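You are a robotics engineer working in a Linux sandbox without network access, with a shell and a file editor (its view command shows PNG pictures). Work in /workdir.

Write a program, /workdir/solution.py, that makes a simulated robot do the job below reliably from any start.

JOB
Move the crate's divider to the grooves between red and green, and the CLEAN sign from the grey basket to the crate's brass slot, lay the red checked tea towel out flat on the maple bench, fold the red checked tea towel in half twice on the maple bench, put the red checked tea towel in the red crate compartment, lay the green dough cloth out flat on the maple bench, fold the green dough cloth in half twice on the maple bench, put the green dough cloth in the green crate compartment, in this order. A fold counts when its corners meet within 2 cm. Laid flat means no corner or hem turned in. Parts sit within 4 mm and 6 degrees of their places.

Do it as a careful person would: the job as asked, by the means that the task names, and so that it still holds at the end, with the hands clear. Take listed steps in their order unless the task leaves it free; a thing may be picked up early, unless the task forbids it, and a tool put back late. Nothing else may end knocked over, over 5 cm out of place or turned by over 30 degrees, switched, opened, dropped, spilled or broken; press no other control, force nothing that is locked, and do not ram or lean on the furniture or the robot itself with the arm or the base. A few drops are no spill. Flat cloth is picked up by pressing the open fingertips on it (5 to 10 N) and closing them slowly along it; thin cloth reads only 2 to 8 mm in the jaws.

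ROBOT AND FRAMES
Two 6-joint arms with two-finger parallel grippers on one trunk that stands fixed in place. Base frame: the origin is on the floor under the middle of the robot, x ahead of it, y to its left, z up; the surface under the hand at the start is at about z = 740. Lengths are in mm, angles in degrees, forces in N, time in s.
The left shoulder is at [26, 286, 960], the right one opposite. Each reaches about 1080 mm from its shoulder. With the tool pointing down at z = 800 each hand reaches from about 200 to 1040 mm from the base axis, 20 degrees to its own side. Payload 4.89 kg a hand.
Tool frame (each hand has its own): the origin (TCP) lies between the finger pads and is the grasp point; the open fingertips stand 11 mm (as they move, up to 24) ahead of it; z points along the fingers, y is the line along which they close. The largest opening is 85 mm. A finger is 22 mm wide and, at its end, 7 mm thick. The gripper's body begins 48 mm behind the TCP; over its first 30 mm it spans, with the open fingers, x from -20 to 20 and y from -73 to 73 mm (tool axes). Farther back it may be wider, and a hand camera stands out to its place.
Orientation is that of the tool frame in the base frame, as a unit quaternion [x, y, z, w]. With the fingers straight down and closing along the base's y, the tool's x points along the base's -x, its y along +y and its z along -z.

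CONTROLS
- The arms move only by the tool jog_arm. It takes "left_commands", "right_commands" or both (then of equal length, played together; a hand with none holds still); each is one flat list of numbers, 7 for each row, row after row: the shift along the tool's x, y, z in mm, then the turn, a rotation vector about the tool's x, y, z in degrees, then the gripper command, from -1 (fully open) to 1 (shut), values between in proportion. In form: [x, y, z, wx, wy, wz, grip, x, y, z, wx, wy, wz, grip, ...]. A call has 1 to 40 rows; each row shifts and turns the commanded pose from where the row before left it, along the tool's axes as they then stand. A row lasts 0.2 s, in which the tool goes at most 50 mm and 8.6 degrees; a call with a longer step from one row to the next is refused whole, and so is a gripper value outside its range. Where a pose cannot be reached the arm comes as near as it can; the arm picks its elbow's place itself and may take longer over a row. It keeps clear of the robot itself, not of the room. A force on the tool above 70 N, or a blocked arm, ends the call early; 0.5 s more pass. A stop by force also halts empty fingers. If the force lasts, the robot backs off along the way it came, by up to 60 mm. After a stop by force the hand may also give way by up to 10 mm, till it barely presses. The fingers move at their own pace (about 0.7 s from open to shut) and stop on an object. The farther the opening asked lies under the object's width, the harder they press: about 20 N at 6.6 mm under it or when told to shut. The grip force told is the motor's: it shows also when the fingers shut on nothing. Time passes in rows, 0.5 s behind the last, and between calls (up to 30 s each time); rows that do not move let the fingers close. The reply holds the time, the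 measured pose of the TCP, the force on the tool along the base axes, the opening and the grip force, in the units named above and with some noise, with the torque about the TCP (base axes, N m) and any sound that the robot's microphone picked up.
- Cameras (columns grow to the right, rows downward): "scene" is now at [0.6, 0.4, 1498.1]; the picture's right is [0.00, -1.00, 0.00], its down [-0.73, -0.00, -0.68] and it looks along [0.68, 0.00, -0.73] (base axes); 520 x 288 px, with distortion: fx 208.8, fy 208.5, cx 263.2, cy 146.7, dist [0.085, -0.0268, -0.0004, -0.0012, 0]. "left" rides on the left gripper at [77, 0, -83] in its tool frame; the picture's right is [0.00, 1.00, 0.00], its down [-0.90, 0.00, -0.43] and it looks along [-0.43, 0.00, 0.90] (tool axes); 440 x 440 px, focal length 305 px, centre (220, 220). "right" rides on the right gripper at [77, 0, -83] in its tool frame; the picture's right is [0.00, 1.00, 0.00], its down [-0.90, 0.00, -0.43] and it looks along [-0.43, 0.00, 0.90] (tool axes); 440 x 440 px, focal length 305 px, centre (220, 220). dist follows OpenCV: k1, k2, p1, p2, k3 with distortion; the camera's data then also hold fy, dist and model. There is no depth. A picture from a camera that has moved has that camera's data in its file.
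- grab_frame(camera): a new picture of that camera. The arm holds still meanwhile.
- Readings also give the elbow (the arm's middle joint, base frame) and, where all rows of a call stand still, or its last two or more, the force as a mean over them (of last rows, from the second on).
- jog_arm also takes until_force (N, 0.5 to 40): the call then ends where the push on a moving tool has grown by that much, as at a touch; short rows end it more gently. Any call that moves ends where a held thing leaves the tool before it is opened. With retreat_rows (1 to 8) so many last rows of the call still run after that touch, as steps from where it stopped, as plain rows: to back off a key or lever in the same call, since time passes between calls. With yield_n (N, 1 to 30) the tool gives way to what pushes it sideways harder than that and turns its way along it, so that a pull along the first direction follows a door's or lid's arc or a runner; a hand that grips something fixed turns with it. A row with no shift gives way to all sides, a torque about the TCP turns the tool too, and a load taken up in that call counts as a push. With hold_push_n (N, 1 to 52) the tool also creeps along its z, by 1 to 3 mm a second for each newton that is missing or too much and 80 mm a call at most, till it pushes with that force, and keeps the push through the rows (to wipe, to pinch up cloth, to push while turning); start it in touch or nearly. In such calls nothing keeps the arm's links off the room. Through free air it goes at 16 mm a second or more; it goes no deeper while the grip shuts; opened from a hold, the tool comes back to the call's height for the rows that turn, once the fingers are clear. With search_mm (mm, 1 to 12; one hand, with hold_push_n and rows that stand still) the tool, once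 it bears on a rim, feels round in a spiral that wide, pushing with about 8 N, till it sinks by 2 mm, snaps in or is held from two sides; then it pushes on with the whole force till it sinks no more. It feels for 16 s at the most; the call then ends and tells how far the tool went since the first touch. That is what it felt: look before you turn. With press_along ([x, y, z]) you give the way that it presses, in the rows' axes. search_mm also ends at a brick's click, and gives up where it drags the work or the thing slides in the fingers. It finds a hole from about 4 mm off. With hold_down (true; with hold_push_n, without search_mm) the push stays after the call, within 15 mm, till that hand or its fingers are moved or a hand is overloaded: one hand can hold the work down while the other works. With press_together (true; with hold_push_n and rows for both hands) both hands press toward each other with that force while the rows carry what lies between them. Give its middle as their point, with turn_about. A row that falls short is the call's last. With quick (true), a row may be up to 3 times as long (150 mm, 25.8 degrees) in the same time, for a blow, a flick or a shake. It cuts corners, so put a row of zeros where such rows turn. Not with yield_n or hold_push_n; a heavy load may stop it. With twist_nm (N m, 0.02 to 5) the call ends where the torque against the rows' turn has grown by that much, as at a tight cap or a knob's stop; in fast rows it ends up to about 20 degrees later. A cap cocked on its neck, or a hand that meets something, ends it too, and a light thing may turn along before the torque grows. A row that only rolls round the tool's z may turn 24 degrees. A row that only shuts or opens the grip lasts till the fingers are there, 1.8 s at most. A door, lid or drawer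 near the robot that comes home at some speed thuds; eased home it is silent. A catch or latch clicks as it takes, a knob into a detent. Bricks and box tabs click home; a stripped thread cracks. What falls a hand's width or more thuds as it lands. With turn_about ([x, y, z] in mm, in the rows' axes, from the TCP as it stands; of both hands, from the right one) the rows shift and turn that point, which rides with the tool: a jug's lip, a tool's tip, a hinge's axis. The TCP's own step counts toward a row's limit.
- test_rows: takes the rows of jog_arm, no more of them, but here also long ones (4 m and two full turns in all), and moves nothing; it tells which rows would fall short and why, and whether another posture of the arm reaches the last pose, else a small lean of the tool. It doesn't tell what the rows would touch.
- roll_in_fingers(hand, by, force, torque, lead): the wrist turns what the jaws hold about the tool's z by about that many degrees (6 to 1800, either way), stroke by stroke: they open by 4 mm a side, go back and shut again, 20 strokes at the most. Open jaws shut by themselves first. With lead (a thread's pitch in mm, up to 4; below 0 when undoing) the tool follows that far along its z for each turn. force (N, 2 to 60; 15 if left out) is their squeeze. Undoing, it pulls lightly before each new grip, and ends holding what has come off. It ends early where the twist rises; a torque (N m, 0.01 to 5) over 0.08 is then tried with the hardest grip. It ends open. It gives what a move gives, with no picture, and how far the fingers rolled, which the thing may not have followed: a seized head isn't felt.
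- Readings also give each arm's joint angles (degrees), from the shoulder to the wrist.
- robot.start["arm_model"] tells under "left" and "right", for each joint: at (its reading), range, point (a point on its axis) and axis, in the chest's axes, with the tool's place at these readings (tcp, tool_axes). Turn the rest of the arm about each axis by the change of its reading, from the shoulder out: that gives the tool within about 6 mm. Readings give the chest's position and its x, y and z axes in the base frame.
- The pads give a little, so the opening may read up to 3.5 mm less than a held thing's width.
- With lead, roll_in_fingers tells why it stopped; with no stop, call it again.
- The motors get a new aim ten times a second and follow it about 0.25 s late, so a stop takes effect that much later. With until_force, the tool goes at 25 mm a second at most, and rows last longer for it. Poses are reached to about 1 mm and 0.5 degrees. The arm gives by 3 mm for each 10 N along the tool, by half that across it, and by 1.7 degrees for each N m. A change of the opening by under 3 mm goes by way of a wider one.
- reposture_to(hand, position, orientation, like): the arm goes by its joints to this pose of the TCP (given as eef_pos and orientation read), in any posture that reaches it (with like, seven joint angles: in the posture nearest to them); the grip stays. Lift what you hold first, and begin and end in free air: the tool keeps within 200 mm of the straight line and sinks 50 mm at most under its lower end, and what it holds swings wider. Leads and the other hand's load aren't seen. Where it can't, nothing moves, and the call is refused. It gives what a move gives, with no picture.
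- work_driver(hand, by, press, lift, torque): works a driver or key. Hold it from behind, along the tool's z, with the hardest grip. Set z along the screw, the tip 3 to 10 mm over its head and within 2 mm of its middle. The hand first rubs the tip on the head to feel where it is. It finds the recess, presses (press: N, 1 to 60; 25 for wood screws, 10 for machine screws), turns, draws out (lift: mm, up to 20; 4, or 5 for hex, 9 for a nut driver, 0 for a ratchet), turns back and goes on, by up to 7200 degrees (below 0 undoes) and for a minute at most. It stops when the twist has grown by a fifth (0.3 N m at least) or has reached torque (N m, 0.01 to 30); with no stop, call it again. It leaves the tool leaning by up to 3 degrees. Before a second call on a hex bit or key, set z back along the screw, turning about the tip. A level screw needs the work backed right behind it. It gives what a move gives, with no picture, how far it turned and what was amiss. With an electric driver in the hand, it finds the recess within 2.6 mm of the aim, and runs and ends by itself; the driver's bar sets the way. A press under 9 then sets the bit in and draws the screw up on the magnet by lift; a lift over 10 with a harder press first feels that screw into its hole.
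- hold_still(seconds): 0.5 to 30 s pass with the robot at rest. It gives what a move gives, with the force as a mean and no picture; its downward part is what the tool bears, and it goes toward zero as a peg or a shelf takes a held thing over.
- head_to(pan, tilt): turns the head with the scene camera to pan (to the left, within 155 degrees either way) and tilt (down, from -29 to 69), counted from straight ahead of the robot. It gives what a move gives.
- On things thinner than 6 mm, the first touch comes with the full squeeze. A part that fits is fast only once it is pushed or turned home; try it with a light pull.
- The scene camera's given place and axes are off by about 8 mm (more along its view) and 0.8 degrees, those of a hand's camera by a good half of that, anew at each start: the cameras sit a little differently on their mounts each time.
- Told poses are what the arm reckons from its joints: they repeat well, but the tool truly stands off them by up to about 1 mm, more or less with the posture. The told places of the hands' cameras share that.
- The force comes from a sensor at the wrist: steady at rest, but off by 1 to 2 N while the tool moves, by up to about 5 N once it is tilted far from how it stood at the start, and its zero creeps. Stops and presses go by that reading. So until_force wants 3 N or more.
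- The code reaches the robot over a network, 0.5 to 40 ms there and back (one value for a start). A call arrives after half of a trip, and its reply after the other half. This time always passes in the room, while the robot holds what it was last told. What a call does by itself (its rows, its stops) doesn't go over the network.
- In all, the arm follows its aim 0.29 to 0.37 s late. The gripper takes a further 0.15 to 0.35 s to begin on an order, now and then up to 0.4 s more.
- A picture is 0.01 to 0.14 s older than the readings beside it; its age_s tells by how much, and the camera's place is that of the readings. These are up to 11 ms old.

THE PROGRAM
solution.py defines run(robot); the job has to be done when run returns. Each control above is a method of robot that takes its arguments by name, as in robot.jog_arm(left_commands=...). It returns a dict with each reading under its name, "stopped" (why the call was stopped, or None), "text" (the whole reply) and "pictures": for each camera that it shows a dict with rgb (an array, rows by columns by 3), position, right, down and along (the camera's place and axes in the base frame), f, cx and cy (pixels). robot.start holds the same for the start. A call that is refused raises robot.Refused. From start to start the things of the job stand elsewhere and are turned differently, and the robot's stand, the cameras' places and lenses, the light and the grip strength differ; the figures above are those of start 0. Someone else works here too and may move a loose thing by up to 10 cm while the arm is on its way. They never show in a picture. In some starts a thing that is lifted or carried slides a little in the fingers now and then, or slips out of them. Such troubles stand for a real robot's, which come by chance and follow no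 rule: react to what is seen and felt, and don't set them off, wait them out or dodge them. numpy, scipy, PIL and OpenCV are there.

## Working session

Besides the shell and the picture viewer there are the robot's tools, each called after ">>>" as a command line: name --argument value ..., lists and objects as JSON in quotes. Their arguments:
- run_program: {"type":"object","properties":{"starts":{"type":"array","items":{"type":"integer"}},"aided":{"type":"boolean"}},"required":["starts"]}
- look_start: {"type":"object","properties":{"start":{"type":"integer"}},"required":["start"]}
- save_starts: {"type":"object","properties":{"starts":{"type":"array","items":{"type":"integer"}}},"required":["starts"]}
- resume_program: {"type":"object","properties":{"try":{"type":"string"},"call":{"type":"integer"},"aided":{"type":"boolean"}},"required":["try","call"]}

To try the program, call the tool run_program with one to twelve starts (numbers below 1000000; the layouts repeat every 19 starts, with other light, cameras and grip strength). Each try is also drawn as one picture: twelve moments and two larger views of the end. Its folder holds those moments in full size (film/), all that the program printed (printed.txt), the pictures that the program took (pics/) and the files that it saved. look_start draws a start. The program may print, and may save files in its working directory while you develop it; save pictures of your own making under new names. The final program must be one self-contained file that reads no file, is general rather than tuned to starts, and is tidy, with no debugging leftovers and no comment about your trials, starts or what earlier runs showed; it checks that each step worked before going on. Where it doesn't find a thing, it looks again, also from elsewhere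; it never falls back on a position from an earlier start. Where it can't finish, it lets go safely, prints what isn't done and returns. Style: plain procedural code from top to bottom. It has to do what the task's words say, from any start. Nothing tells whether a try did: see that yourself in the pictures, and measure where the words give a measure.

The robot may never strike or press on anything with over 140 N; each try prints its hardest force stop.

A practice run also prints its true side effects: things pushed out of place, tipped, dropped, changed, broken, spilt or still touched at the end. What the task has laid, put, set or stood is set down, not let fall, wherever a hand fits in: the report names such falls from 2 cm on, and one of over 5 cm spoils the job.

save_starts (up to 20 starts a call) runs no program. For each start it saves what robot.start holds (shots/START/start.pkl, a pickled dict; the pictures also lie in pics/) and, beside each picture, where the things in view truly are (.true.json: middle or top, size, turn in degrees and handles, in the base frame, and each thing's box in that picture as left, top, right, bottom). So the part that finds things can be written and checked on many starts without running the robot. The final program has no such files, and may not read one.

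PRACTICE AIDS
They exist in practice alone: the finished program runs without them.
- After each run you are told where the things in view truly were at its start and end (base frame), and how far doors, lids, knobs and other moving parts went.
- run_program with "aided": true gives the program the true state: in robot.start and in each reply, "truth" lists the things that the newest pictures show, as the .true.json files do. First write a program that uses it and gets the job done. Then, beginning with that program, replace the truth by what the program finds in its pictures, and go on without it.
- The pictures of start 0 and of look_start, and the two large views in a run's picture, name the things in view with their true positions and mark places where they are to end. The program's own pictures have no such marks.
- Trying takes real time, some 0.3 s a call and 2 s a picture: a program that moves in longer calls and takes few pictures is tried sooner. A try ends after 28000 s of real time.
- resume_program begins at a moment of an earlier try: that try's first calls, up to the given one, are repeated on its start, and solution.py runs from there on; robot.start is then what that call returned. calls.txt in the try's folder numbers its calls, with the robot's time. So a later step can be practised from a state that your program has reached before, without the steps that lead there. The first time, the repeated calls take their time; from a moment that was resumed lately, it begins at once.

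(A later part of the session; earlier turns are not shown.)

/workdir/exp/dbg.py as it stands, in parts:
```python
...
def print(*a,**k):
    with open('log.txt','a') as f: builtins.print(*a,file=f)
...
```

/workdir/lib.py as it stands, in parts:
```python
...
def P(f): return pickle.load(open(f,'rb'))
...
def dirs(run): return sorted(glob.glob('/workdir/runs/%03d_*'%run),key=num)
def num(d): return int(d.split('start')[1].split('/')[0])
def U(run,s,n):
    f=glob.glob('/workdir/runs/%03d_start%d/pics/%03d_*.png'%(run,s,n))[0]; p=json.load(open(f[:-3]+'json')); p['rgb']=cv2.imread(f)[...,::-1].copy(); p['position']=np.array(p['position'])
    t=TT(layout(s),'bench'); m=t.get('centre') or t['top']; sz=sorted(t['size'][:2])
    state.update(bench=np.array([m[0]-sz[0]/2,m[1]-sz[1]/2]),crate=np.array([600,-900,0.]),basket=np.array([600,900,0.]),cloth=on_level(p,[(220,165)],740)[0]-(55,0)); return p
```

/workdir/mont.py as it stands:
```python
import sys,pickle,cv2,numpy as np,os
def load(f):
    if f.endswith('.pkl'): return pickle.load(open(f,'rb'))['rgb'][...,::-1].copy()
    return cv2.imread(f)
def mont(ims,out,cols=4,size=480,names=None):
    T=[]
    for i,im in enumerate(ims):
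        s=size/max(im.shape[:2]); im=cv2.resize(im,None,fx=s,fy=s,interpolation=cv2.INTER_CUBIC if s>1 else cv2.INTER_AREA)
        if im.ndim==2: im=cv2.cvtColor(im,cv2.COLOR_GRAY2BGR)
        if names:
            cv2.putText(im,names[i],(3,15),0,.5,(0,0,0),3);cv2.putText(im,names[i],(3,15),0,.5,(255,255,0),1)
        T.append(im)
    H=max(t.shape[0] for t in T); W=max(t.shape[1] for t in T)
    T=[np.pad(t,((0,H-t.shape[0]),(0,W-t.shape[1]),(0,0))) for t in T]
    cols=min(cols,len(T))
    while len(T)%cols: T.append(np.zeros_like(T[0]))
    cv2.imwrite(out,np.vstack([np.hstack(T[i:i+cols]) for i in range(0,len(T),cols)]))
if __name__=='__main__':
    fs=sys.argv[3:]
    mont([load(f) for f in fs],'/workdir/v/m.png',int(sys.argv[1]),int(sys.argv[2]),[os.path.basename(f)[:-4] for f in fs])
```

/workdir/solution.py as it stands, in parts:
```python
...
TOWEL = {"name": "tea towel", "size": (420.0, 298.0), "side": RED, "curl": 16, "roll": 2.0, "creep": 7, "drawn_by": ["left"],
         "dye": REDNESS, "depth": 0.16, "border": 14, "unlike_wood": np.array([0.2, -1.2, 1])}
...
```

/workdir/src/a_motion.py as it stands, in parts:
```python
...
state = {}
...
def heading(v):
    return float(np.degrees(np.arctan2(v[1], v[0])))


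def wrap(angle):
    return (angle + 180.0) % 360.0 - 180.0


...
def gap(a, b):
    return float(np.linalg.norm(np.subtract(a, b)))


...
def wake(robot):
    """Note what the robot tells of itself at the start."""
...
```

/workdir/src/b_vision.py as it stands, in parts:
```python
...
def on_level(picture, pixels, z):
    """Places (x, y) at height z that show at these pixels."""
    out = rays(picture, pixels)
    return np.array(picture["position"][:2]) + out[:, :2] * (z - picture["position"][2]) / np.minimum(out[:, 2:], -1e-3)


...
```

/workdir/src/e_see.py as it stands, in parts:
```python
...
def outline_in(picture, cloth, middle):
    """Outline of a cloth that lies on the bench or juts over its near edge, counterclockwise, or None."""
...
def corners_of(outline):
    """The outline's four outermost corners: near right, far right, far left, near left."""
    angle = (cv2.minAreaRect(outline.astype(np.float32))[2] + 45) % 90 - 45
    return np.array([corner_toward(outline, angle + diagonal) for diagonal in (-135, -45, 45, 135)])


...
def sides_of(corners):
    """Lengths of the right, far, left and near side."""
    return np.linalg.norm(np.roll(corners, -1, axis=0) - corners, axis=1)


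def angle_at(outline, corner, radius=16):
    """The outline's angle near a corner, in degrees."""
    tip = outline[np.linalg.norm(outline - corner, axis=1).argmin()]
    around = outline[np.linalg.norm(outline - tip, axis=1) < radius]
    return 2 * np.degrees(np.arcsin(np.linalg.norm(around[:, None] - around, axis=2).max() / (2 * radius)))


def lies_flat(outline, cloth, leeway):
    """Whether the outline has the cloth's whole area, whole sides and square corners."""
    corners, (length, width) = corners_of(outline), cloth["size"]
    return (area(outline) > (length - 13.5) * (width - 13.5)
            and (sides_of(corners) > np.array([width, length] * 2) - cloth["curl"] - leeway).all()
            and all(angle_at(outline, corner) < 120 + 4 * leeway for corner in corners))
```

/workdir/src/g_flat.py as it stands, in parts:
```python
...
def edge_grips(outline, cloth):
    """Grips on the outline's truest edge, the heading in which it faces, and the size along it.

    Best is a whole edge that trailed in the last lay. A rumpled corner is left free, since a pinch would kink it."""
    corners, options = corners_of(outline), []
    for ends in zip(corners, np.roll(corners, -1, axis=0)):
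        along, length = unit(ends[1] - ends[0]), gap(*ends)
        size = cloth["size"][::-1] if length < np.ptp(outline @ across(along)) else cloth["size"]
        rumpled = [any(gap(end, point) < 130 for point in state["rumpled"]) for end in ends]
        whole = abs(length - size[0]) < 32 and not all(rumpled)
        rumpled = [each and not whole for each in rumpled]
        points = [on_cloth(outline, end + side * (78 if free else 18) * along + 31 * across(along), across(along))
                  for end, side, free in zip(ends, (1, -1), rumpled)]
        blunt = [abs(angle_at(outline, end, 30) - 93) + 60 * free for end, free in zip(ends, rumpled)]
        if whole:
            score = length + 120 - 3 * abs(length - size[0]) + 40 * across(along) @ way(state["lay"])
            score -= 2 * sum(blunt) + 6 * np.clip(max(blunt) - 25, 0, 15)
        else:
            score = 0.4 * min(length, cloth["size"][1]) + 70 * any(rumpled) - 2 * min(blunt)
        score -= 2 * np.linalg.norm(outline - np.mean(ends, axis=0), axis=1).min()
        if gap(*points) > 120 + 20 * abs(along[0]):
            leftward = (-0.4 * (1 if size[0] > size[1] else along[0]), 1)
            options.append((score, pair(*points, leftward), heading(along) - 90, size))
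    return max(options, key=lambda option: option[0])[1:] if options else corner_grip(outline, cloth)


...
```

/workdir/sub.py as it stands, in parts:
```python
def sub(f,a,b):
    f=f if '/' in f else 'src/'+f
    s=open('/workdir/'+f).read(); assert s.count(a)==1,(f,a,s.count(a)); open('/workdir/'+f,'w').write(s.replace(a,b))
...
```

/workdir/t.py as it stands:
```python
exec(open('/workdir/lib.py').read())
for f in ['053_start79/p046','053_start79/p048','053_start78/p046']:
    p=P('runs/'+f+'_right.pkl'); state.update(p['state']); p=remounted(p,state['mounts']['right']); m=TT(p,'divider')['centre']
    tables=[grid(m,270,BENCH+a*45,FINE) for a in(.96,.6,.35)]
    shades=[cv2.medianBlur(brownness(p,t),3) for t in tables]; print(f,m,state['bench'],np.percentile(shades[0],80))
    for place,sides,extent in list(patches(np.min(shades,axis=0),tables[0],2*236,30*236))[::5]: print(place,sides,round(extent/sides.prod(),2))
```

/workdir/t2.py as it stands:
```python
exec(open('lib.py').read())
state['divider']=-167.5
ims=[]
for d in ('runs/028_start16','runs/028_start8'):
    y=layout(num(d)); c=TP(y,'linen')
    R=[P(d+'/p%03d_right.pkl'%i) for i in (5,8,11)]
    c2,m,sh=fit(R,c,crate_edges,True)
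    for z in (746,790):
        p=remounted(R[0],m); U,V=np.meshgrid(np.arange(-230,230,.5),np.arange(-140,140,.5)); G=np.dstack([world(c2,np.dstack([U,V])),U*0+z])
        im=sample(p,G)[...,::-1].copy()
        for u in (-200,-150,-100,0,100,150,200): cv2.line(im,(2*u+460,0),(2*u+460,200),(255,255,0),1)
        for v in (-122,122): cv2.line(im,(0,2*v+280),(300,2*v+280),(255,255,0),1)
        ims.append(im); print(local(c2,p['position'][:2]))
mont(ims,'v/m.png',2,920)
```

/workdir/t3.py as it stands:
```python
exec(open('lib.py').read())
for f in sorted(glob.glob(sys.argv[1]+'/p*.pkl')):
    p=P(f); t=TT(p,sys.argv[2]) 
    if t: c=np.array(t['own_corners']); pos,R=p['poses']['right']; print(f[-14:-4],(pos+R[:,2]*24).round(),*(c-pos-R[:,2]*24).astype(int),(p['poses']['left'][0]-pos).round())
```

```bash
cd /workdir && cat src/f_cloth.py src/e_see.py; cat lib.py; ls /tmp/*.py | tail -20
```

```text
# ---------------------------------------------------------------- handling the cloths
# Grips are {hand: (place of the fingertips, orientation)}.

def tips_ahead(width):
    return np.interp(width, [0, 30, 50, 70, 85], [TIPS, 23.7, 21, 16.3, 10.7])


def reaching(hand, tips, orientation, toward):
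    """The orientation, leant toward a heading as far as the arm needs to bring its fingertips to a point."""
    for lean in range(0, 46, 3):
        facing = leaning(lean, toward) @ orientation
        if spare(hand, tips - facing[:, 2] * TIPS, facing) > 0:
            return facing
    return orientation


def pair(first, second, leftward=(-0.3, 1)):
    """Grips of both hands on two points, with the jaws closing across the line between them."""
    splay = np.clip((170 + 55 * unit(second - first)[0] ** 2 - gap(first, second)) / 5.5, 0, 15)
    flips = [(0, 0), (0, 180), (180, 0)] if gap(first, second) > 235 else [(0, 0)]
    options = []
    for points, flip in itertools.product(((first, second), (second, first)), flips):
        yaws = wrap(heading(points[1] - points[0]) + np.array([0, 180]) + flip)
        grips = {hand: (point, tool(yaw, splay)) for hand, point, yaw in zip(HANDS, points, yaws)}
        ease = min(spare(hand, at(point, 800), facing) for hand, (point, facing) in grips.items())
        twisted = np.abs(yaws).sum() / 10 + 9 * any(flip)
        options.append((min(ease, 0) * 10 + (points[0] - points[1]) @ leftward - twisted, grips))
    return max(options, key=lambda option: option[0])[1]


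def middle_of(grips):
    return np.mean([point for point, _ in grips.values()], axis=0)


def moved(grips, middle, spin=0.0, widen=0.0):
    """The grips about another middle, turned and drawn apart."""
    twist, old = turn(UP * spin), middle_of(grips)
    return {hand: (middle + twist[:2, :2] @ (point - old + unit(point - old) * widen / 2), twist @ facing)
            for hand, (point, facing) in grips.items()}


def between(first, second, part):
    return {hand: (point + (second[hand][0] - point) * part, facing @ turn(turn_between(facing, second[hand][1]) * part))
            for hand, (point, facing) in first.items()}


def over(grips, lay, ahead, height, lean=0.0, width=None):
    """Waypoint with the fingertips some way ahead of the grips along a heading, at a height over the bench."""
    step = {}
    for hand, (point, facing) in grips.items():
        tips = at(point + way(lay) * ahead, BENCH + height)
        facing = reaching(hand, tips, leaning(lean, lay) @ facing, bearing(hand, tips))
        step[hand] = (tips - facing[:, 2] * TIPS, facing, width)
    return step


def follow(steps, speed, **options):
    """Lead hands through waypoints, also where cloth leaves a hand or an arm falls short. Tells what else stopped them."""
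    for _ in range(4):
        stop = move({hand: [step[hand] for step in steps] for hand in steps[0]}, speed, **options)
        if not slipped(stop) and stop != "out of reach":
            return stop
        nearest = np.argmin([sum(gap(pose(hand)[0], step[hand][0]) for hand in step) for step in steps])
        steps = steps[min(nearest + (stop == "out of reach"), len(steps) - 1):]
    return None


def holds(grips, thinnest=0.8, thickest=16):
    return all(thinnest < opening(hand) < thickest for hand in grips)


def settle_on(grips, width, surface=BENCH):
    """Bring open fingertips down to just over a cloth. Tells whether they got there."""
    return travel({hand: (at(point, surface + 8) - facing[:, 2] * tips_ahead(width), facing)
                   for hand, (point, facing) in grips.items()}, width)


def press(hand, push):
    """Let the fingertips sink until they bear on the cloth."""
    for _ in range(6):
        move({hand: []}, rest=6, hold_push_n=push)
        if force(hand)[2] > 0.6 * push:
            return


def gather(hands, width, push, pace, drags=None):
    """Press the fingertips on a cloth, move them along it to an opening by `pace` mm a row, and drag them on."""
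    starts, wait, pulls = {hand: state["width"][hand] for hand in hands}, 6, 8 if drags else 0
    for _ in range(5):
        count = max(1, round(abs(max(starts.values()) - width) / pace))
        rows = {hand: [[0.15 * (-1) ** index, 0, 0, 0, 0, 0, grip_value(w)] for index, w in
                       enumerate([start] * wait + [*np.linspace(start, width, count + 1)[1:]] + [width] * 3)]
                + [[*(at(drags[hand], 0) @ pose(hand)[1] / pulls), 0, 0, 0, grip_value(width)] for _ in range(pulls)]
                for hand, start in starts.items()}
        if play(rows, hold_push_n=push) in (None, "out of reach"):
            break
        starts, wait = {hand: opening(hand) for hand in hands}, 0
    state["width"].update({hand: width for hand in hands})


def pinch(grips, width, surface=BENCH, thickest=16):
    """Pinch up a ridge with each hand and lift it a little. Where a hand has none, all let go. Tells whether they hold."""
    if not settle_on(grips, width, surface):
        return False
    gather(grips, 0, 7, 6)
    if holds(grips):
        move({hand: [step] for hand, step in over(grips, 0, 0, surface - BENCH + 60).items()}, 120, rest=1)
    if holds(grips, thickest=thickest):
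        return True
    follow([over(grips, 0, 0, surface - BENCH + 15, 0, jaws) for jaws in (None, 40)], 120)
    return False


# ---------------------------------------------------------------- seeing the cloths
# Beside its looks, each cloth has allowances in mm for its stiffness: how far a flat side may curl short, how far the
# layers roll in the first fold, how far the hem springs on in the second, and how much a good packet's sides may exceed.

TOWEL = {"name": "tea towel", "size": (420.0, 298.0), "side": RED, "drawn_by": ["left"],
         "dye": REDNESS, "depth": 0.16, "border": 14, "unlike_wood": np.array([0.2, -1.2, 1]),
         "curl": 16, "roll": 2.0, "spring": (5.0, 2.0), "excess": (7, 10, 15, 17)}
DOUGH_CLOTH = {"name": "dough cloth", "size": (280.0, 280.0), "side": GREEN, "drawn_by": [],
               "dye": np.array([-1.5, 2, -0.5]), "depth": 0.07, "border": 0, "unlike_wood": np.array([-1, 0.4, 0.6]),
               "curl": 24, "roll": 3.5, "spring": (7.5, -1.0), "excess": (4, 10, 15, 12)}
CELL = 1.5


def grown(mask, mm):
    return ndimage.distance_transform_edt(~mask) * CELL <= mm


def shrunk(mask, mm):
    return ndimage.distance_transform_edt(mask) * CELL > mm


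def largest(mask):
    labels, count = ndimage.label(mask)
    return labels == 1 + np.bincount(labels.ravel())[1:].argmax() if count else mask


def dyed_like(rgb, cloth):
    return ndimage.binary_opening(hue(rgb, cloth["dye"]) > cloth["depth"], iterations=2)


def behind(picture, table, name):
    """Which points of a table the crate or the basket hides from the camera."""
    half = {"crate": (212, CRATE_SIDE + 12), "basket": BASKET_HALF + (12, 5)}[name]
    eye = picture["position"]
    parts = np.linspace(0, (BASKET_RIM - BENCH) / (eye[2] - BENCH), 3)
    return np.any([within(local(state[name], (table + (eye - table) * part)[..., :2]), half) for part in parts], axis=0)


def outline_in(picture, cloth, middle):
    """Outline of a cloth that lies on the bench or juts over its near edge, counterclockwise, or None."""
    table = grid(middle, 420, BENCH + 4, CELL)
    rgb = cv2.GaussianBlur(sample(picture, table), (0, 0), 0.8)
    depth = table[..., 0] - state["bench"][0]
    free = ~behind(picture, table, "crate") & ~behind(picture, table, "basket") & (rgb.max(axis=-1) > 30) & (depth > -70)
    dyed = dyed_like(rgb, cloth) & free
    if dyed.sum() * CELL ** 2 < 1500:
        return None
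    core = largest(shrunk(grown(dyed, 24), 24))
    near = grown(core, 28)
    ring = grown(core, 55) & ~near & free & (depth > 5)
    value = hue(rgb, cloth["unlike_wood"])
    ring &= value < np.percentile(value[ring], 92)
    wood = cv2.GaussianBlur(value * ring, (0, 0), 25) / (cv2.GaussianBlur(ring.astype(np.float32), (0, 0), 25) + 1e-6)
    on_bench = value > (wood + np.percentile(value[core], 30)) / 2
    on_floor = rgb[..., 1] > 0.7 * np.percentile(rgb[..., 1][core], 50)
    mask = (on_bench | (depth < -6)) & (on_floor | (depth > 8)) & near & free | dyed
    mask |= shrunk(grown(mask, 8), 8) & (depth < 12)
    mask = largest(ndimage.binary_opening(ndimage.binary_fill_holes(mask), iterations=2))
    cells = cv2.findContours(mask.astype(np.uint8), cv2.RETR_EXTERNAL, cv2.CHAIN_APPROX_NONE)[0][0][:, 0]
    return table[cells[:, 1], cells[:, 0], :2]


def see(cloth, distance):
    """Outline of a cloth on the bench, from a view that shows all of it; None if it is not there."""
    middle, yaw = state["cloth"], 0
    for swing in (0, 0, 25, -25):
        target = at(middle + way(yaw) * distance / 8.5, BENCH)
        travel({"left": (at((560, state["work"][1] + 360 + yaw), 1020), tool(-45)),
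                "right": viewpoint("right", target, distance, yaw + swing - bearing("right", middle))}, OPEN, rest=2)
        picture = photo("right")
        outline = outline_in(picture, cloth, middle)
        middle = state["work"] if outline is None else (outline.min(axis=0) + outline.max(axis=0)) / 2
        if outline is not None:
            pixels = project(picture, np.column_stack([outline, np.full(len(outline), BENCH)]))
            if (within(pixels - (220, 131), (214, 128)) | within(pixels - (220, 300), (92, 100))).all():
                break
            yaw = max(yaw, 90 * (np.ptp(outline[:, 0]) > max(np.ptp(outline[:, 1]), 330)))
        distance = min(distance + 90, 600)
    state["cloth"] = middle
    return outline


def area(outline):
    return cv2.contourArea(outline.astype(np.float32))


def corner_toward(outline, diagonal):
    """The outline's outermost corner toward a heading, as though it were square."""
    tip = outline[(outline @ way(diagonal)).argmax()]
    around = outline[np.linalg.norm(outline - tip, axis=1) < 14]
    return sum(side * (around @ side).max() for side in (way(diagonal - 45), way(diagonal + 45)))


def corners_of(outline):
    """The outline's four outermost corners: near right, far right, far left, near left."""
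    angle = (cv2.minAreaRect(outline.astype(np.float32))[2] + 45) % 90 - 45
    return np.array([corner_toward(outline, angle + diagonal) for diagonal in (-135, -45, 45, 135)])


def corner_near(picture, cloth, guess, diagonal):
    """A corner of the cloth that points toward a heading, from a close view; the guess where it does not show."""
    table = grid(guess, 36, BENCH + 3, 0.5)
    rgb = cv2.GaussianBlur(sample(picture, table), (0, 0), 1.5)
    value, lit = hue(rgb, cloth["unlike_wood"]), rgb.max(axis=-1) > 0.45 * np.median(rgb.max(axis=-1))
    wood, dye = np.percentile(value[lit], (25, 94))
    mask = largest(ndimage.binary_opening((value > (wood + dye) / 2) & lit, iterations=3))
    corner = corner_toward(table[mask][:, :2], diagonal) if dye - wood > 0.04 and mask.any() else guess
    return corner if gap(corner, guess) < 32 else guess


def sides_of(corners):
    """Lengths of the right, far, left and near side."""
    return np.linalg.norm(np.roll(corners, -1, axis=0) - corners, axis=1)


def angle_at(outline, corner, radius=16):
    """The outline's angle near a corner, in degrees."""
    tip = outline[np.linalg.norm(outline - corner, axis=1).argmin()]
    around = outline[np.linalg.norm(outline - tip, axis=1) < radius]
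    return 2 * np.degrees(np.arcsin(np.linalg.norm(around[:, None] - around, axis=2).max() / (2 * radius)))


def lies_flat(outline, cloth, leeway):
    """Whether the outline has the cloth's whole area, whole sides and square corners."""
    corners, (length, width) = corners_of(outline), cloth["size"]
    return (area(outline) > (length - 13.5) * (width - 13.5)
            and (sides_of(corners) > np.array([width, length] * 2) - cloth["curl"] - leeway).all()
            and all(angle_at(outline, corner) < 120 + 4 * leeway for corner in corners))
import glob,pickle,sys,json,os
for f in sorted(glob.glob('/workdir/src/*.py')): exec(compile(open(f).read(),f,'exec'))
from mont import mont
np.set_printoptions(precision=1,suppress=True,linewidth=200)
def P(f): return pickle.load(open(f,'rb'))
def ortho(p,mid,reach,z=745,step=.5,lines=50):
    G=grid(mid,reach,z,step); im=sample(p,G)[::-1,::-1,::-1].copy()
    def px(q): return (int((mid[1]+reach-q[1])/step),int((mid[0]+reach-q[0])/step))
    if lines:
      for v in range(-1000,1300,lines):
        if abs(v-mid[0])<reach: y=px((v,0))[1]; cv2.line(im,(0,y),(9999,y),(255,255,0),1); cv2.putText(im,str(v),(2,y-2),0,.45,(0,0,0),1)
        if abs(v-mid[1])<reach: x=px((0,v))[0]; cv2.line(im,(x,0),(x,9999),(255,255,0),1); cv2.putText(im,str(v),(x+2,32),0,.45,(0,0,0),1)
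    for t in p.get('truth') or []:
        for i,c in enumerate(t.get('own_corners',[])): cv2.circle(im,px(c),4,(255,0,0),2); cv2.putText(im,str(i),px(c),0,.6,(255,0,0),2)
    return im,px
def marked(p,gamma=.7,s=2):
    im=cv2.resize((255*(p['rgb'][...,::-1]/255.)**gamma).astype(np.uint8),None,fx=s,fy=s,interpolation=cv2.INTER_CUBIC)
    for t in p.get('truth') or []:
        for i,c in enumerate(t.get('own_corners',[])): q=tuple(((project(p,c)+.5)*s).astype(int).tolist()); cv2.circle(im,q,3,(255,0,0),1); cv2.putText(im,str(i),q,0,.5,(255,0,0),1)
    return im
def layout(s):
    d={}
    for f in glob.glob('/workdir/shots/%d/pics/*.true.json'%(s%19)):
        for t in json.load(open(f))['things']: d[t['name']]=t
    return d
def TT(p,n):
    return ([t for t in (p.get('truth') or [] if 'rgb' in p else p.values()) if n in t['name']] or [None])[0]
def TP(p,n):
    t=TT(p,n); q=np.array([*t['centre'][:2],t['yaw']-90.]); return at(world(q,({'l':6.5,'b':-6.2}.get(n[0],0),0)),q[2])
def dirs(run): return sorted(glob.glob('/workdir/runs/%03d_*'%run),key=num)
def num(d): return int(d.split('start')[1].split('/')[0])
def U(run,s,n):
    f=glob.glob('/workdir/runs/%03d_start%d/pics/%03d_*.png'%(run,s,n))[0]; p=json.load(open(f[:-3]+'json')); p['rgb']=cv2.imread(f)[...,::-1].copy(); p['position']=np.array(p['position'])
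    t=TT(layout(s),'bench'); m=t.get('centre') or t['top']; sz=sorted(t['size'][:2])
    state.update(bench=np.array([m[0]-sz[0]/2,m[1]-sz[1]/2]),crate=np.array([600,-900,0.]),basket=np.array([600,900,0.]),cloth=on_level(p,[(220,165)],740)[0]-(55,0)); return p
/tmp/a.py
/tmp/c.py
/tmp/ed.py
/tmp/r1.py
/tmp/t.py
/tmp/t2.py
/tmp/t3.py
```

```bash
cd /workdir && ls -lt /tmp/*.py | head -4; cat /tmp/t3.py; echo ----; cat /tmp/t2.py; echo ---; cat /tmp/t.py
```

```text
-rw-r--r-- 1 agent agent  923 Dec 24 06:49 /tmp/t3.py
-rw-r--r-- 1 agent agent  774 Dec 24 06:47 /tmp/t2.py
-rw-r--r-- 1 agent agent 3841 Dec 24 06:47 /tmp/ed.py
-rw-r--r-- 1 agent agent 1150 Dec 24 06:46 /tmp/t.py
exec(open('/workdir/lib.py').read())
run=68; ims=[]; size=310
for d in dirs(run):
  s=num(d); fs=sorted(glob.glob(d+'/pics/*_right.png')); N=lambda f:int(f.split('/')[-1][:3])
  ps=[dict(json.load(open(f[:-3]+'json')),n=N(f),file=f) for f in fs]
  for p in ps: p['position']=np.array(p['position']); p['m']=on_level(p,[(220,165)],740)[0]
  ps=[p for p in ps if p['n']>90 and abs(p['m'][1])<230 and 1180<p['position'][2]]
  p=[p for p,q in zip(ps,ps[1:]+[None]) if not(q and q['n']-p['n']<=3)][1]
  state.update(crate=np.array([0,-2000,0]),basket=np.array([0,2000,0]),bench=np.array([200,-600]),rumpled=[],lay=180)
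  p=dict(U(run,s,p['n']),m=p['m']); o=outline_in(p,TOWEL,p['m']); c=corners_of(o)
  if sides_of(c)[0]<350: continue
  print(s,sides_of(c).astype(int),[int(angle_at(o,k,30)) for k in c],c[2].round())
  im,px=ortho(p,(o.min(0)+o.max(0))/2,225,745,450/size,0); ims.append(im)
mont(ims,'/workdir/v/m.png',6,size)
----
exec(open('/workdir/lib.py').read())
for run in (66,59):
 for d in dirs(run):
  out=[]
  ps=[p for f in sorted(glob.glob(d+'/p*right.pkl')) for p in [P(f)] if 'see' in p['who']]
  last=None
  for p in ps:
    name,cl=('tea',TOWEL) if not p['state']['filled'] else ('dough',DOUGH_CLOTH); t=TT(p,name)
    state['rumpled']=[]; state.update(p['state']); o=outline_in(remounted(p,state['mounts']['right']),cl,state['cloth'])
    if o is None or area(o)<.6*np.prod(cl['size']) or lies_flat(o,cl,0): continue
    if area(o)<.9*np.prod(cl['size']): c=corners_of(o); state['rumpled']=[c[0],c[3]]
    g,fac,size=edge_grips(o,cl); out.append('%s%d:%d/%d'%(name[0],wrap(fac),gap(g['left'][0],g['right'][0]),wrap(90-heading(g['left'][0]-g['right'][0]))))
  print(num(d),*out,end=' | ')
---
exec(open('/workdir/lib.py').read())
ims=[]
for name,cl,runs in (('tea',TOWEL,(62,66,59)),):
 rows=[]
 for run in runs:
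  for d in dirs(run):
    ps=[P(f) for f in sorted(glob.glob(d+'/p*right.pkl'))]
    for i,p in enumerate(ps):
      if 'turn_over' not in p['who'] or (name=='tea')==bool(p['state']['filled']): continue
      b=ps[i-1]; e=ps[i-2]
      if not TT(b,name) or not TT(e,name): continue
      def cs(q):
        state.update(q['state']); q=remounted(q,state['mounts']['right']); o=outline_in(q,cl,state['cloth']); c=corners_of(o); q['truth']=[TT(q,name)]
        im,px=ortho(q,c[0]+(20,15),50,744,100/230,0); cv2.polylines(im,[np.array([px(x) for x in o])],True,(0,255,0),1); cv2.circle(im,px(c[0]),3,(0,0,0),-1); return c,im
      c0,i0=cs(e); c,i1=cs(b); B=np.array(TT(b,name)['own_corners']); n=np.argsort(B[:,0])[:2]; B0=np.array(TT(e,name)['own_corners'])
      t=B[n,1].min(); rows.append([c[0,1]-t,c[3,1]-gap(c0[0],c0[3])-t,c0[0,1]-B0[n,1].min()])
      if rows[-1][0]>3: ims+=[i0,i1]
 r=np.array(rows); print(name); print(r.T.round().astype(int)); print(r.mean(0).round(1),r.std(0).round(1))
mont(ims,'/workdir/v/m.png',8,230)
```

```bash
cd /workdir && cat src/a_motion.py
```

```text
"""Refit the linen crate (divider, CLEAN sign), then lay out, fold and stow two cloths."""
import itertools

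import cv2
import numpy as np
from scipy import ndimage, optimize
from scipy.spatial.transform import Rotation

HANDS = ("left", "right")
UP = np.array([0.0, 0.0, 1.0])
OPEN = 85.0
BENCH = 740.0
CLEAR = 880.0
TIPS = 24.0
CAMERA = np.array([77.0, 0.0, -83.0])
state = {}


# ---------------------------------------------------------------- geometry

def unit(v):
    return np.asarray(v, float) / max(np.linalg.norm(v), 1e-9)


def way(angle):
    """Level unit vector for a heading in degrees."""
    return np.array([np.cos(np.radians(angle)), np.sin(np.radians(angle))])


def heading(v):
    return float(np.degrees(np.arctan2(v[1], v[0])))


def wrap(angle):
    return (angle + 180.0) % 360.0 - 180.0


def across(v):
    return np.array([-v[1], v[0]])


def at(xy, z):
    return np.array([xy[0], xy[1], z], float)


def gap(a, b):
    return float(np.linalg.norm(np.subtract(a, b)))


def world(place, points):
    """Base coordinates of level points given in the axes of a place (x, y, heading)."""
    return place[:2] + np.asarray(points, float) @ np.array([way(place[2]), way(place[2] + 90)])


def local(place, points):
    return (np.asarray(points, float) - place[:2]) @ np.array([way(place[2]), way(place[2] + 90)]).T


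def turn(vector):
    """Rotation matrix of a rotation vector in degrees."""
    return cv2.Rodrigues(np.radians(np.asarray(vector, float)))[0]


def turn_between(first, second):
    """Rotation vector in degrees, in the axes of the first orientation, that leads to the second."""
    return Rotation.from_matrix(first.T @ second).as_rotvec(degrees=True)


def leaning(lean, toward):
    """Rotation that leans downward fingers toward a heading."""
    return turn(at(way(toward - 90) * lean, 0))


def tool(yaw=0.0, lean=0.0):
    """Orientation of a hand whose camera faces a heading and whose fingers lean the same way."""
    return leaning(lean, yaw) @ turn(UP * yaw) @ np.diag([-1.0, 1.0, -1.0])


# ---------------------------------------------------------------- the arms' reach

def measure_arm(model, chest):
    """Link lengths of one arm, from the model that the robot tells."""
    point, axis, tcp = np.array(model["point"]), np.array(model["axis"]), np.array(model["tcp"])

    def link(a, b):
        return np.linalg.norm(np.cross(b - a, axis[1]))

    wrist = point[5] + axis[5] * ((tcp - point[5]) @ axis[5])
    return {"base": point[0] + chest, "upper": link(point[1], point[3]), "fore": link(point[3], point[4]),
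            "aside": (wrist - point[0]) @ axis[1], "wrist": link(point[4], wrist), "hand": gap(wrist, tcp)}


def posture(hand, position, orientation):
    """The wrist's roll at a pose, and how many mm of reach the arm has to spare."""
    arm = state["arms"][hand]
    fingers = orientation[:, 2]
    wrist = position - arm["hand"] * fingers
    out = wrist - arm["base"]
    radius = np.hypot(out[0], out[1])
    swing = heading(out) - np.degrees(np.arcsin(np.clip(arm["aside"] / radius, -1, 1)))
    ahead, side = at(way(swing), 0), at(way(swing + 90), 0)
    link = unit(ahead * -fingers[2] + UP * (fingers @ ahead))
    length = gap(wrist - arm["wrist"] * link - arm["aside"] * side, arm["base"])
    roll = np.degrees(np.arctan2(-orientation[:, 1] @ link, -orientation[:, 0] @ link))
    spare = min(arm["upper"] + arm["fore"] - 8 - length, length - 180, radius - abs(arm["aside"]) - 90,
                (168 - abs(roll)) * 5, (0.9 - abs(fingers @ side)) * 1000)
    return {"spare": spare, "roll": roll}


def spare(hand, position, orientation):
    return posture(hand, position, orientation)["spare"]


def bearing(hand, xy):
    """Heading from the arm's base to a place."""
    return heading(np.asarray(xy)[:2] - state["arms"][hand]["base"][:2])


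def sweep(hand, start, goal, count):
    """Poses from one pose to another, along which the wrist rolls the way that its range allows."""
    rolls = [posture(hand, *end)["roll"] for end in (start, goal)]
    poses = []
    for part in np.linspace(0, 1, count + 1)[1:]:
        position = start[0] + (goal[0] - start[0]) * part
        fingers = unit(start[1][:, 2] + (goal[1][:, 2] - start[1][:, 2]) * part)
        facing = leaning(np.degrees(np.arccos(min(-fingers[2], 1))), heading(fingers)) @ tool()
        excess = posture(hand, position, facing)["roll"] - (rolls[0] + (rolls[1] - rolls[0]) * part)
        poses.append((position, facing @ turn(UP * excess)))
    return poses


# ---------------------------------------------------------------- moving

def pose(hand):
    reply = state["reply"]
    return np.array(reply[hand + "_eef_pos"], float), Rotation.from_quat(reply[hand + "_orientation"]).as_matrix()


def opening(hand):
    return state["reply"][hand + "_opening"]


def force(hand):
    return np.array(state["reply"][hand + "_wrist_force"], float)


def grip_value(width):
    return float(np.clip(1 - 2 * width / OPEN, -1, 1))


def play(rows, **options):
    """Send rows for one or both hands, in as many calls as they need. Tells why it stopped, or None."""
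    for first in range(0, max(map(len, rows.values())), 40):
        commands = {hand + "_commands": [float(x) for row in some[first:first + 40] for x in row]
                    for hand, some in rows.items()}
        state["reply"] = state["robot"].jog_arm(**commands, **options)
        if state["reply"]["stopped"]:
            return state["reply"]["stopped"]
        if "out of reach" in state["reply"]["text"]:
            return "out of reach"
    return None


def move(paths, speed=240.0, rest=0, **options):
    """Lead hands together through waypoints (position, orientation, opening); None keeps a value."""
    now = {hand: pose(hand) for hand in paths}
    rows = {hand: [] for hand in paths}
    for index in range(max(map(len, paths.values()))):
        legs, count = {}, 0
        for hand, path in paths.items():
            position, orientation, width = path[index] if index < len(path) else (None, None, None)
            here, facing = now[hand]
            position = here if position is None else position
            orientation = facing if orientation is None else orientation
            spin = turn_between(facing, orientation)
            legs[hand] = (position - here, facing, spin)
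            now[hand] = (position, orientation)
            if width is not None and width != state["width"][hand]:
                state["width"][hand], count = width, max(count, 1)
            need = max(gap(position, here) / (0.2 * speed), np.linalg.norm(spin) / 8.4)
            count = max(count, int(np.ceil(need - 1e-3)))
        for hand, (shift, facing, spin) in legs.items():
            for step in range(count):
                axes = facing @ turn(spin * step / count)
                rows[hand].append([*(axes.T @ shift / count), *(spin / count), grip_value(state["width"][hand])])
    for hand in paths:
        rows[hand] += [[0.0] * 6 + [grip_value(state["width"][hand])]] * rest
    return play(rows, **options)


def set_jaws(widths, steps=1, rest=2, **options):
    """Bring the fingers of hands that stand still to new openings, over a number of rows."""
    rows = {}
    for hand, width in widths.items():
        ramp = list(np.linspace(state["width"][hand], width, steps + 1)[1:]) + [width] * rest
        rows[hand] = [[0.0] * 6 + [grip_value(w)] for w in ramp]
        state["width"][hand] = width
    return play(rows, **options)


def slipped(stop):
    return bool(stop) and "left the tool" in stop


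def blocked(stop):
    return bool(stop) and not slipped(stop) and stop != "out of reach"


def travel(goals, width=None, height=CLEAR, rest=0):
    """Take hands through free air to poses (position, orientation). Tells whether the way was free."""
    for _ in range(3):
        ends, count = {}, 1
        for hand, (position, orientation) in goals.items():
            here, facing = pose(hand)
            ends[hand] = (at(here, max(here[2], height)), facing), (at(position, max(position[2], height)), orientation)
            turns = [facing] + [facing for _, facing in sweep(hand, *ends[hand], 6)]
            spin = 6 * max(np.linalg.norm(turn_between(a, b)) for a, b in zip(turns, turns[1:]))
            count = max(count, int(np.ceil(max(spin / 8.1, gap(ends[hand][0][0], ends[hand][1][0]) / 47))))
        paths = {hand: [(*ends[hand][0], None)] + [(*step, width) for step in sweep(hand, *ends[hand], count) + [goal]]
                 for hand, goal in goals.items()}
        stop = move(paths, rest=rest)
        if not slipped(stop):
            break
    return not blocked(stop)


def parked(hand):
    return at((430, 400 if hand == "left" else -400), 1130), tool()


def wake(robot):
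    """Note what the robot tells of itself at the start."""
    start = robot.start
    state.clear()
    state.update(robot=robot, reply=start, width={hand: OPEN for hand in HANDS}, filled=False, lay=180, rumpled=[],
                 mounts={camera: np.zeros(6) for camera in (*HANDS, "scene")})
    state["arms"] = {hand: measure_arm(start["arm_model"][hand], np.array(start["chest position"]))
                     for hand in HANDS}
```

```bash
cd /workdir && cat src/d_crate.py; cat fin.py; tail -5 fin.txt; cat mk.sh
```

```text
# ---------------------------------------------------------------- making room

def lower(hand, z, push=6.0):
    """Lower a hand to a height, or until it touches something. Gives the height that it reached."""
    move({hand: [(at(pose(hand)[0], z), None, None)]}, speed=25, until_force=push)
    return pose(hand)[0][2]


def rise(hand, z=CLEAR, width=None):
    move({hand: [(at(pose(hand)[0], z), None, width)]}, speed=140)


def take(hand, position, orientation, width, clearance):
    """Come down over a thin upright plate and shut on it. Tells whether it is held."""
    travel({hand: (position + UP * clearance, orientation)}, width, rest=2)
    if lower(hand, position[2]) < position[2] + 3:
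        set_jaws({hand: 0}, rest=0)
        if 1 < opening(hand) < 11:
            return True
        set_jaws({hand: width}, rest=0)
    rise(hand)
    return False


def plan_room():
    """Choose places for the crate and the basket between which a cloth can be spread."""
    near, right = state["bench"]
    x, y = max(near + 230, 560), 380.0
    while spare("right", at((x + 45, y - 90), BASKET_RIM + TIPS), tool(90)) < 5 and y > 0:
        y -= 10
    aside = max(right + 135, min(-440, y - 750))
    y = max(y, aside + 735)
    state["aside"] = {"crate": np.array([max(near + 255, 580), aside, 180 * round(state["crate"][2] / 180)]),
                      "basket": np.array([x, y, 180])}
    state["work"] = state["cloth"] = np.array([x, (aside + y) / 2 + 6])


def slide(name, goal):
    """Slide the crate or the basket to a place, holding it by a long wall: first near the middle, then where it lags most."""
    hand = THINGS[name][0]
    side, rim, spots = {"crate": (CRATE_SIDE + CRATE_WALL / 2, CRATE_RIM, (-130, -85, -38, 38, 85, 130)),
                        "basket": (BASKET_HALF[1] - 2, BASKET_RIM, (0, 60, 120))}[name]
    for attempt in range(12):
        change = at(goal[:2] - state[name][:2], wrap(goal[2] - state[name][2]))
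        if max(np.linalg.norm(change[:2]), 2 * abs(change[2]) + 3) < min(15 + 4 * attempt, 35):
            return
        change[2] += np.clip(change[2], -5, 5) * min(attempt, 1)
        count = int(max(np.linalg.norm(change[:2]) / 22, abs(change[2]) / 6)) + 1
        places = [state[name] + change * part for part in np.linspace(0, 1, count + 1)]
        plans = []
        for u, v, flip in itertools.product(spots, (side, -side), (0, 180)):
            path = [(at(world(place, (u, v)), rim + 6), tool(place[2] + flip), None) for place in places]
            ease = min(spare(hand, position + UP * 80, orientation) for position, orientation, _ in path)
            if attempt:
                merit = min(ease, 5) * 10 + gap(path[0][0], path[-1][0]) * 5
            else:
                merit = min(ease, 30) * 10 - abs(u) - abs(path[0][0][1]) / 9
            plans.append((merit - abs(wrap(places[0][2] + flip)) / 4, path))
        path = max(plans, key=lambda plan: plan[0])[1]
        if take(hand, *path[0][:2], 26, 24):
            move({hand: path[1:]}, speed=130)
            set_jaws({hand: 26}, rest=0)
            state[name] = np.array(goal, float)
        find(name)
    raise RuntimeError(f"the {name} cannot be moved")


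def arrange(name, places):
    """Look for the crate or the basket and slide it to its place if it is not there. Gives a picture of it there."""
    travel({hand: parked(hand) for hand in HANDS}, OPEN)
    picture, before = find(name), state[name]
    slide(name, places[name])
    return picture if state[name] is before else find(name)
import numpy as np,itertools,sys
lo=int(sys.argv[1]) if len(sys.argv)>1 else 0
for k in (0,1):
  for l in open('fin.txt'):
    w=l.split(); 
    if int(w[0])<lo: continue
    m=np.array(eval(w[2+2*k]),float); c=np.array(eval(w[3+2*k]),float); a=np.radians(float(w[1])-90)
    R=np.array([[np.cos(a),np.sin(a)],[-np.sin(a),np.cos(a)]]); q=(c[:,:2]-m)@R.T; q*=np.sign(q.mean(0)); q-=q.mean(0)
    print('tg'[k],w[0],'S%5.1f'%max(np.linalg.norm(x-y) for x,y in itertools.combinations(c,2)),' '.join('(%3d,%3d,%2d)'%(round(x),round(y),z-747) for (x,y),z in zip(q,c[:,2])))
377 -90 [607,-290] [[667,-404,752],[657,-404,749],[656,-395,747],[661,-395,758]] [408,-292] [[470,-363,755],[457,-361,747],[460,-367,749],[470,-366,747]]
378 58 [655,-231] [[650,-362,752],[649,-350,748],[653,-349,747],[643,-349,758]] [813,-337] [[821,-429,754],[827,-428,747],[826,-430,749],[825,-425,750]]
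379 -53 [841,-302] [[960,-349,755],[951,-354,753],[949,-349,750],[949,-346,757]] [692,-416] [[782,-441,755],[777,-437,747],[780,-440,749],[782,-434,749]]
380 108 [648,-495] [[748,-574,751],[733,-583,747],[734,-577,747],[732,-574,760]] [831,-441] [[911,-491,753],[912,-484,747],[913,-487,749],[909,-486,750]]
381 -61 [751,-201] [[856,-265,747],[850,-263,761],[857,-262,750],[857,-265,749]] [576,-300] [[659,-331,754],[651,-325,747],[660,-337,747],[673,-326,748]]
#!/bin/bash
cd /workdir; cat src/*.py exp/dbg.py exp/c4.py exp/$1.py > solution.py; python3 -m pyflakes solution.py 2>/dev/null | grep undefined; python3 -c "import ast;ast.parse(open('solution.py').read())"
```

```bash
cd /workdir && cat > /tmp/t4.py <<'E'
exec(open('/workdir/lib.py').read())
st=P('/workdir/shots/0/start.pkl')
class R: start=st
wake(R)
run=68
for d in dirs(run):
  s=num(d); fs=sorted(glob.glob(d+'/pics/*_right.png')); N=lambda f:int(f.split('/')[-1][:3])
  ps=[dict(json.load(open(f[:-3]+'json')),n=N(f),file=f) for f in fs]
  for p in ps: p['position']=np.array(p['position']); p['m']=on_level(p,[(220,165)],740)[0]
  ps=[p for p in ps if p['n']>90 and abs(p['m'][1])<230 and 1180<p['position'][2]]
  ps=[p for p,q in zip(ps,ps[1:]+[None]) if not(q and q['n']-p['n']<=3)][:3]
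  out=[]
  for p in ps:
    p=dict(U(run,s,p['n']),m=p['m']); state.update(crate=np.array([0,-2000,0]),basket=np.array([0,2000,0]),rumpled=[],lay=180)
    o=outline_in(p,TOWEL,p['m'])
    if o is None: continue
    c=corners_of(o)
    if lies_flat(o,TOWEL,0): out.append('flat'); break
    g,fac,size=edge_grips(o,TOWEL)
    out.append('%s %s f%d span%d spin%d'%(sides_of(c).astype(int),[int(angle_at(o,k,30)) for k in c],wrap(fac),gap(g['left'][0],g['right'][0]),wrap(90-heading(g['left'][0]-g['right'][0]))))
  print(s,' | '.join(out))
E
python3 /tmp/t4.py
```

```text
370 [200 414 248 384] [139, 92, 91, 97] f4 span378 spin-4 | flat
371 [222 421 297 397] [113, 92, 87, 92] f-2 span385 spin2 | flat
372 [203 419 284 421] [98, 92, 90, 87] f1 span383 spin-1 | flat
373 [198 340 280 393] [135, 93, 84, 82] f85 span244 spin94 | [387 280 413 282] [82, 98, 93, 87] f87 span377 spin-87 | flat
374 [205 423 301 394] [134, 96, 87, 90] f-4 span387 spin4 | [418 298 438 301] [96, 99, 96, 74] f-94 span366 spin-85 | flat
375 [204 367 241 403] [120, 98, 91, 99] f175 span367 spin4 | [167 419 253 416] [82, 93, 87, 107] f-2 span383 spin2 | flat
376 [213 417 280 419] [103, 92, 87, 81] f0 span381 spin0 | flat
377 [177 412 285 408] [133, 107, 90, 87] f-5 span372 spin5 | [410 297 418 285] [76, 96, 90, 87] f87 span382 spin-87 | flat
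378 [166 410 279 385] [133, 97, 90, 84] f-8 span370 spin7 | [404 289 413 279] [93, 98, 93, 90] f86 span377 spin-86 | [280 414 289 412] [87, 90, 102, 95] f-1 span378 spin1
379 [171 401 280 406] [134, 136, 90, 90] f90 span244 spin89 | [425 291 413 289] [76, 92, 96, 90] f87 span377 spin-87 | [300 417 295 414] [96, 88, 98, 95] f-1 span381 spin1
380 [214 342 291 388] [124, 124, 87, 84] f89 span255 spin91 | [409 289 410 295] [92, 93, 95, 91] f-85 span373 spin-94 | flat
381 [205 417 285 410] [115, 92, 90, 105] f1 span381 spin-1 | flat
```

```bash
cd /workdir && cat > /tmp/ed.py <<'E'
from sub import *
sub('src/g_flat.py','abs(angle_at(outline, end, 30) - 93)','abs(angle_at(outline, end, 30) - 89)')
sub('src/g_flat.py','np.clip(max(blunt) - 25, 0, 15)','np.clip(max(blunt) - 28, 0, 15)')
E
cat sub.py; PYTHONPATH=/workdir python3 /tmp/ed.py; grep -n "blunt" src/g_flat.py; cat src/*.py > solution.py; awk 'length>128' solution.py; python3 -c "import solution"
```

```text
def sub(f,a,b):
    f=f if '/' in f else 'src/'+f
    s=open('/workdir/'+f).read(); assert s.count(a)==1,(f,a,s.count(a)); open('/workdir/'+f,'w').write(s.replace(a,b))
def redef(f,name,new):
    import re
    f=f if '/' in f else 'src/'+f
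    s=open('/workdir/'+f).read(); m=re.search(r'^def %s\(.*?(?=^\S(?!\s*\))|\Z)'%name,s[0:],re.S|re.M) 
    a=s.index('def %s('%name); m=re.search(r'\n\n\n(?=\S)',s[a:]); b=a+m.start()+1 if m else len(s)
    open('/workdir/'+f,'w').write(s[:a]+new.lstrip('\n')+s[b:] if new else s[:a]+s[b+2:])
51:        blunt = [abs(angle_at(outline, end, 30) - 89) + 60 * free for end, free in zip(ends, rumpled)]
54:            score -= 2 * sum(blunt) + 6 * np.clip(max(blunt) - 28, 0, 15)
56:            score = 0.4 * min(length, cloth["size"][1]) + 70 * any(rumpled) - 2 * min(blunt)
```

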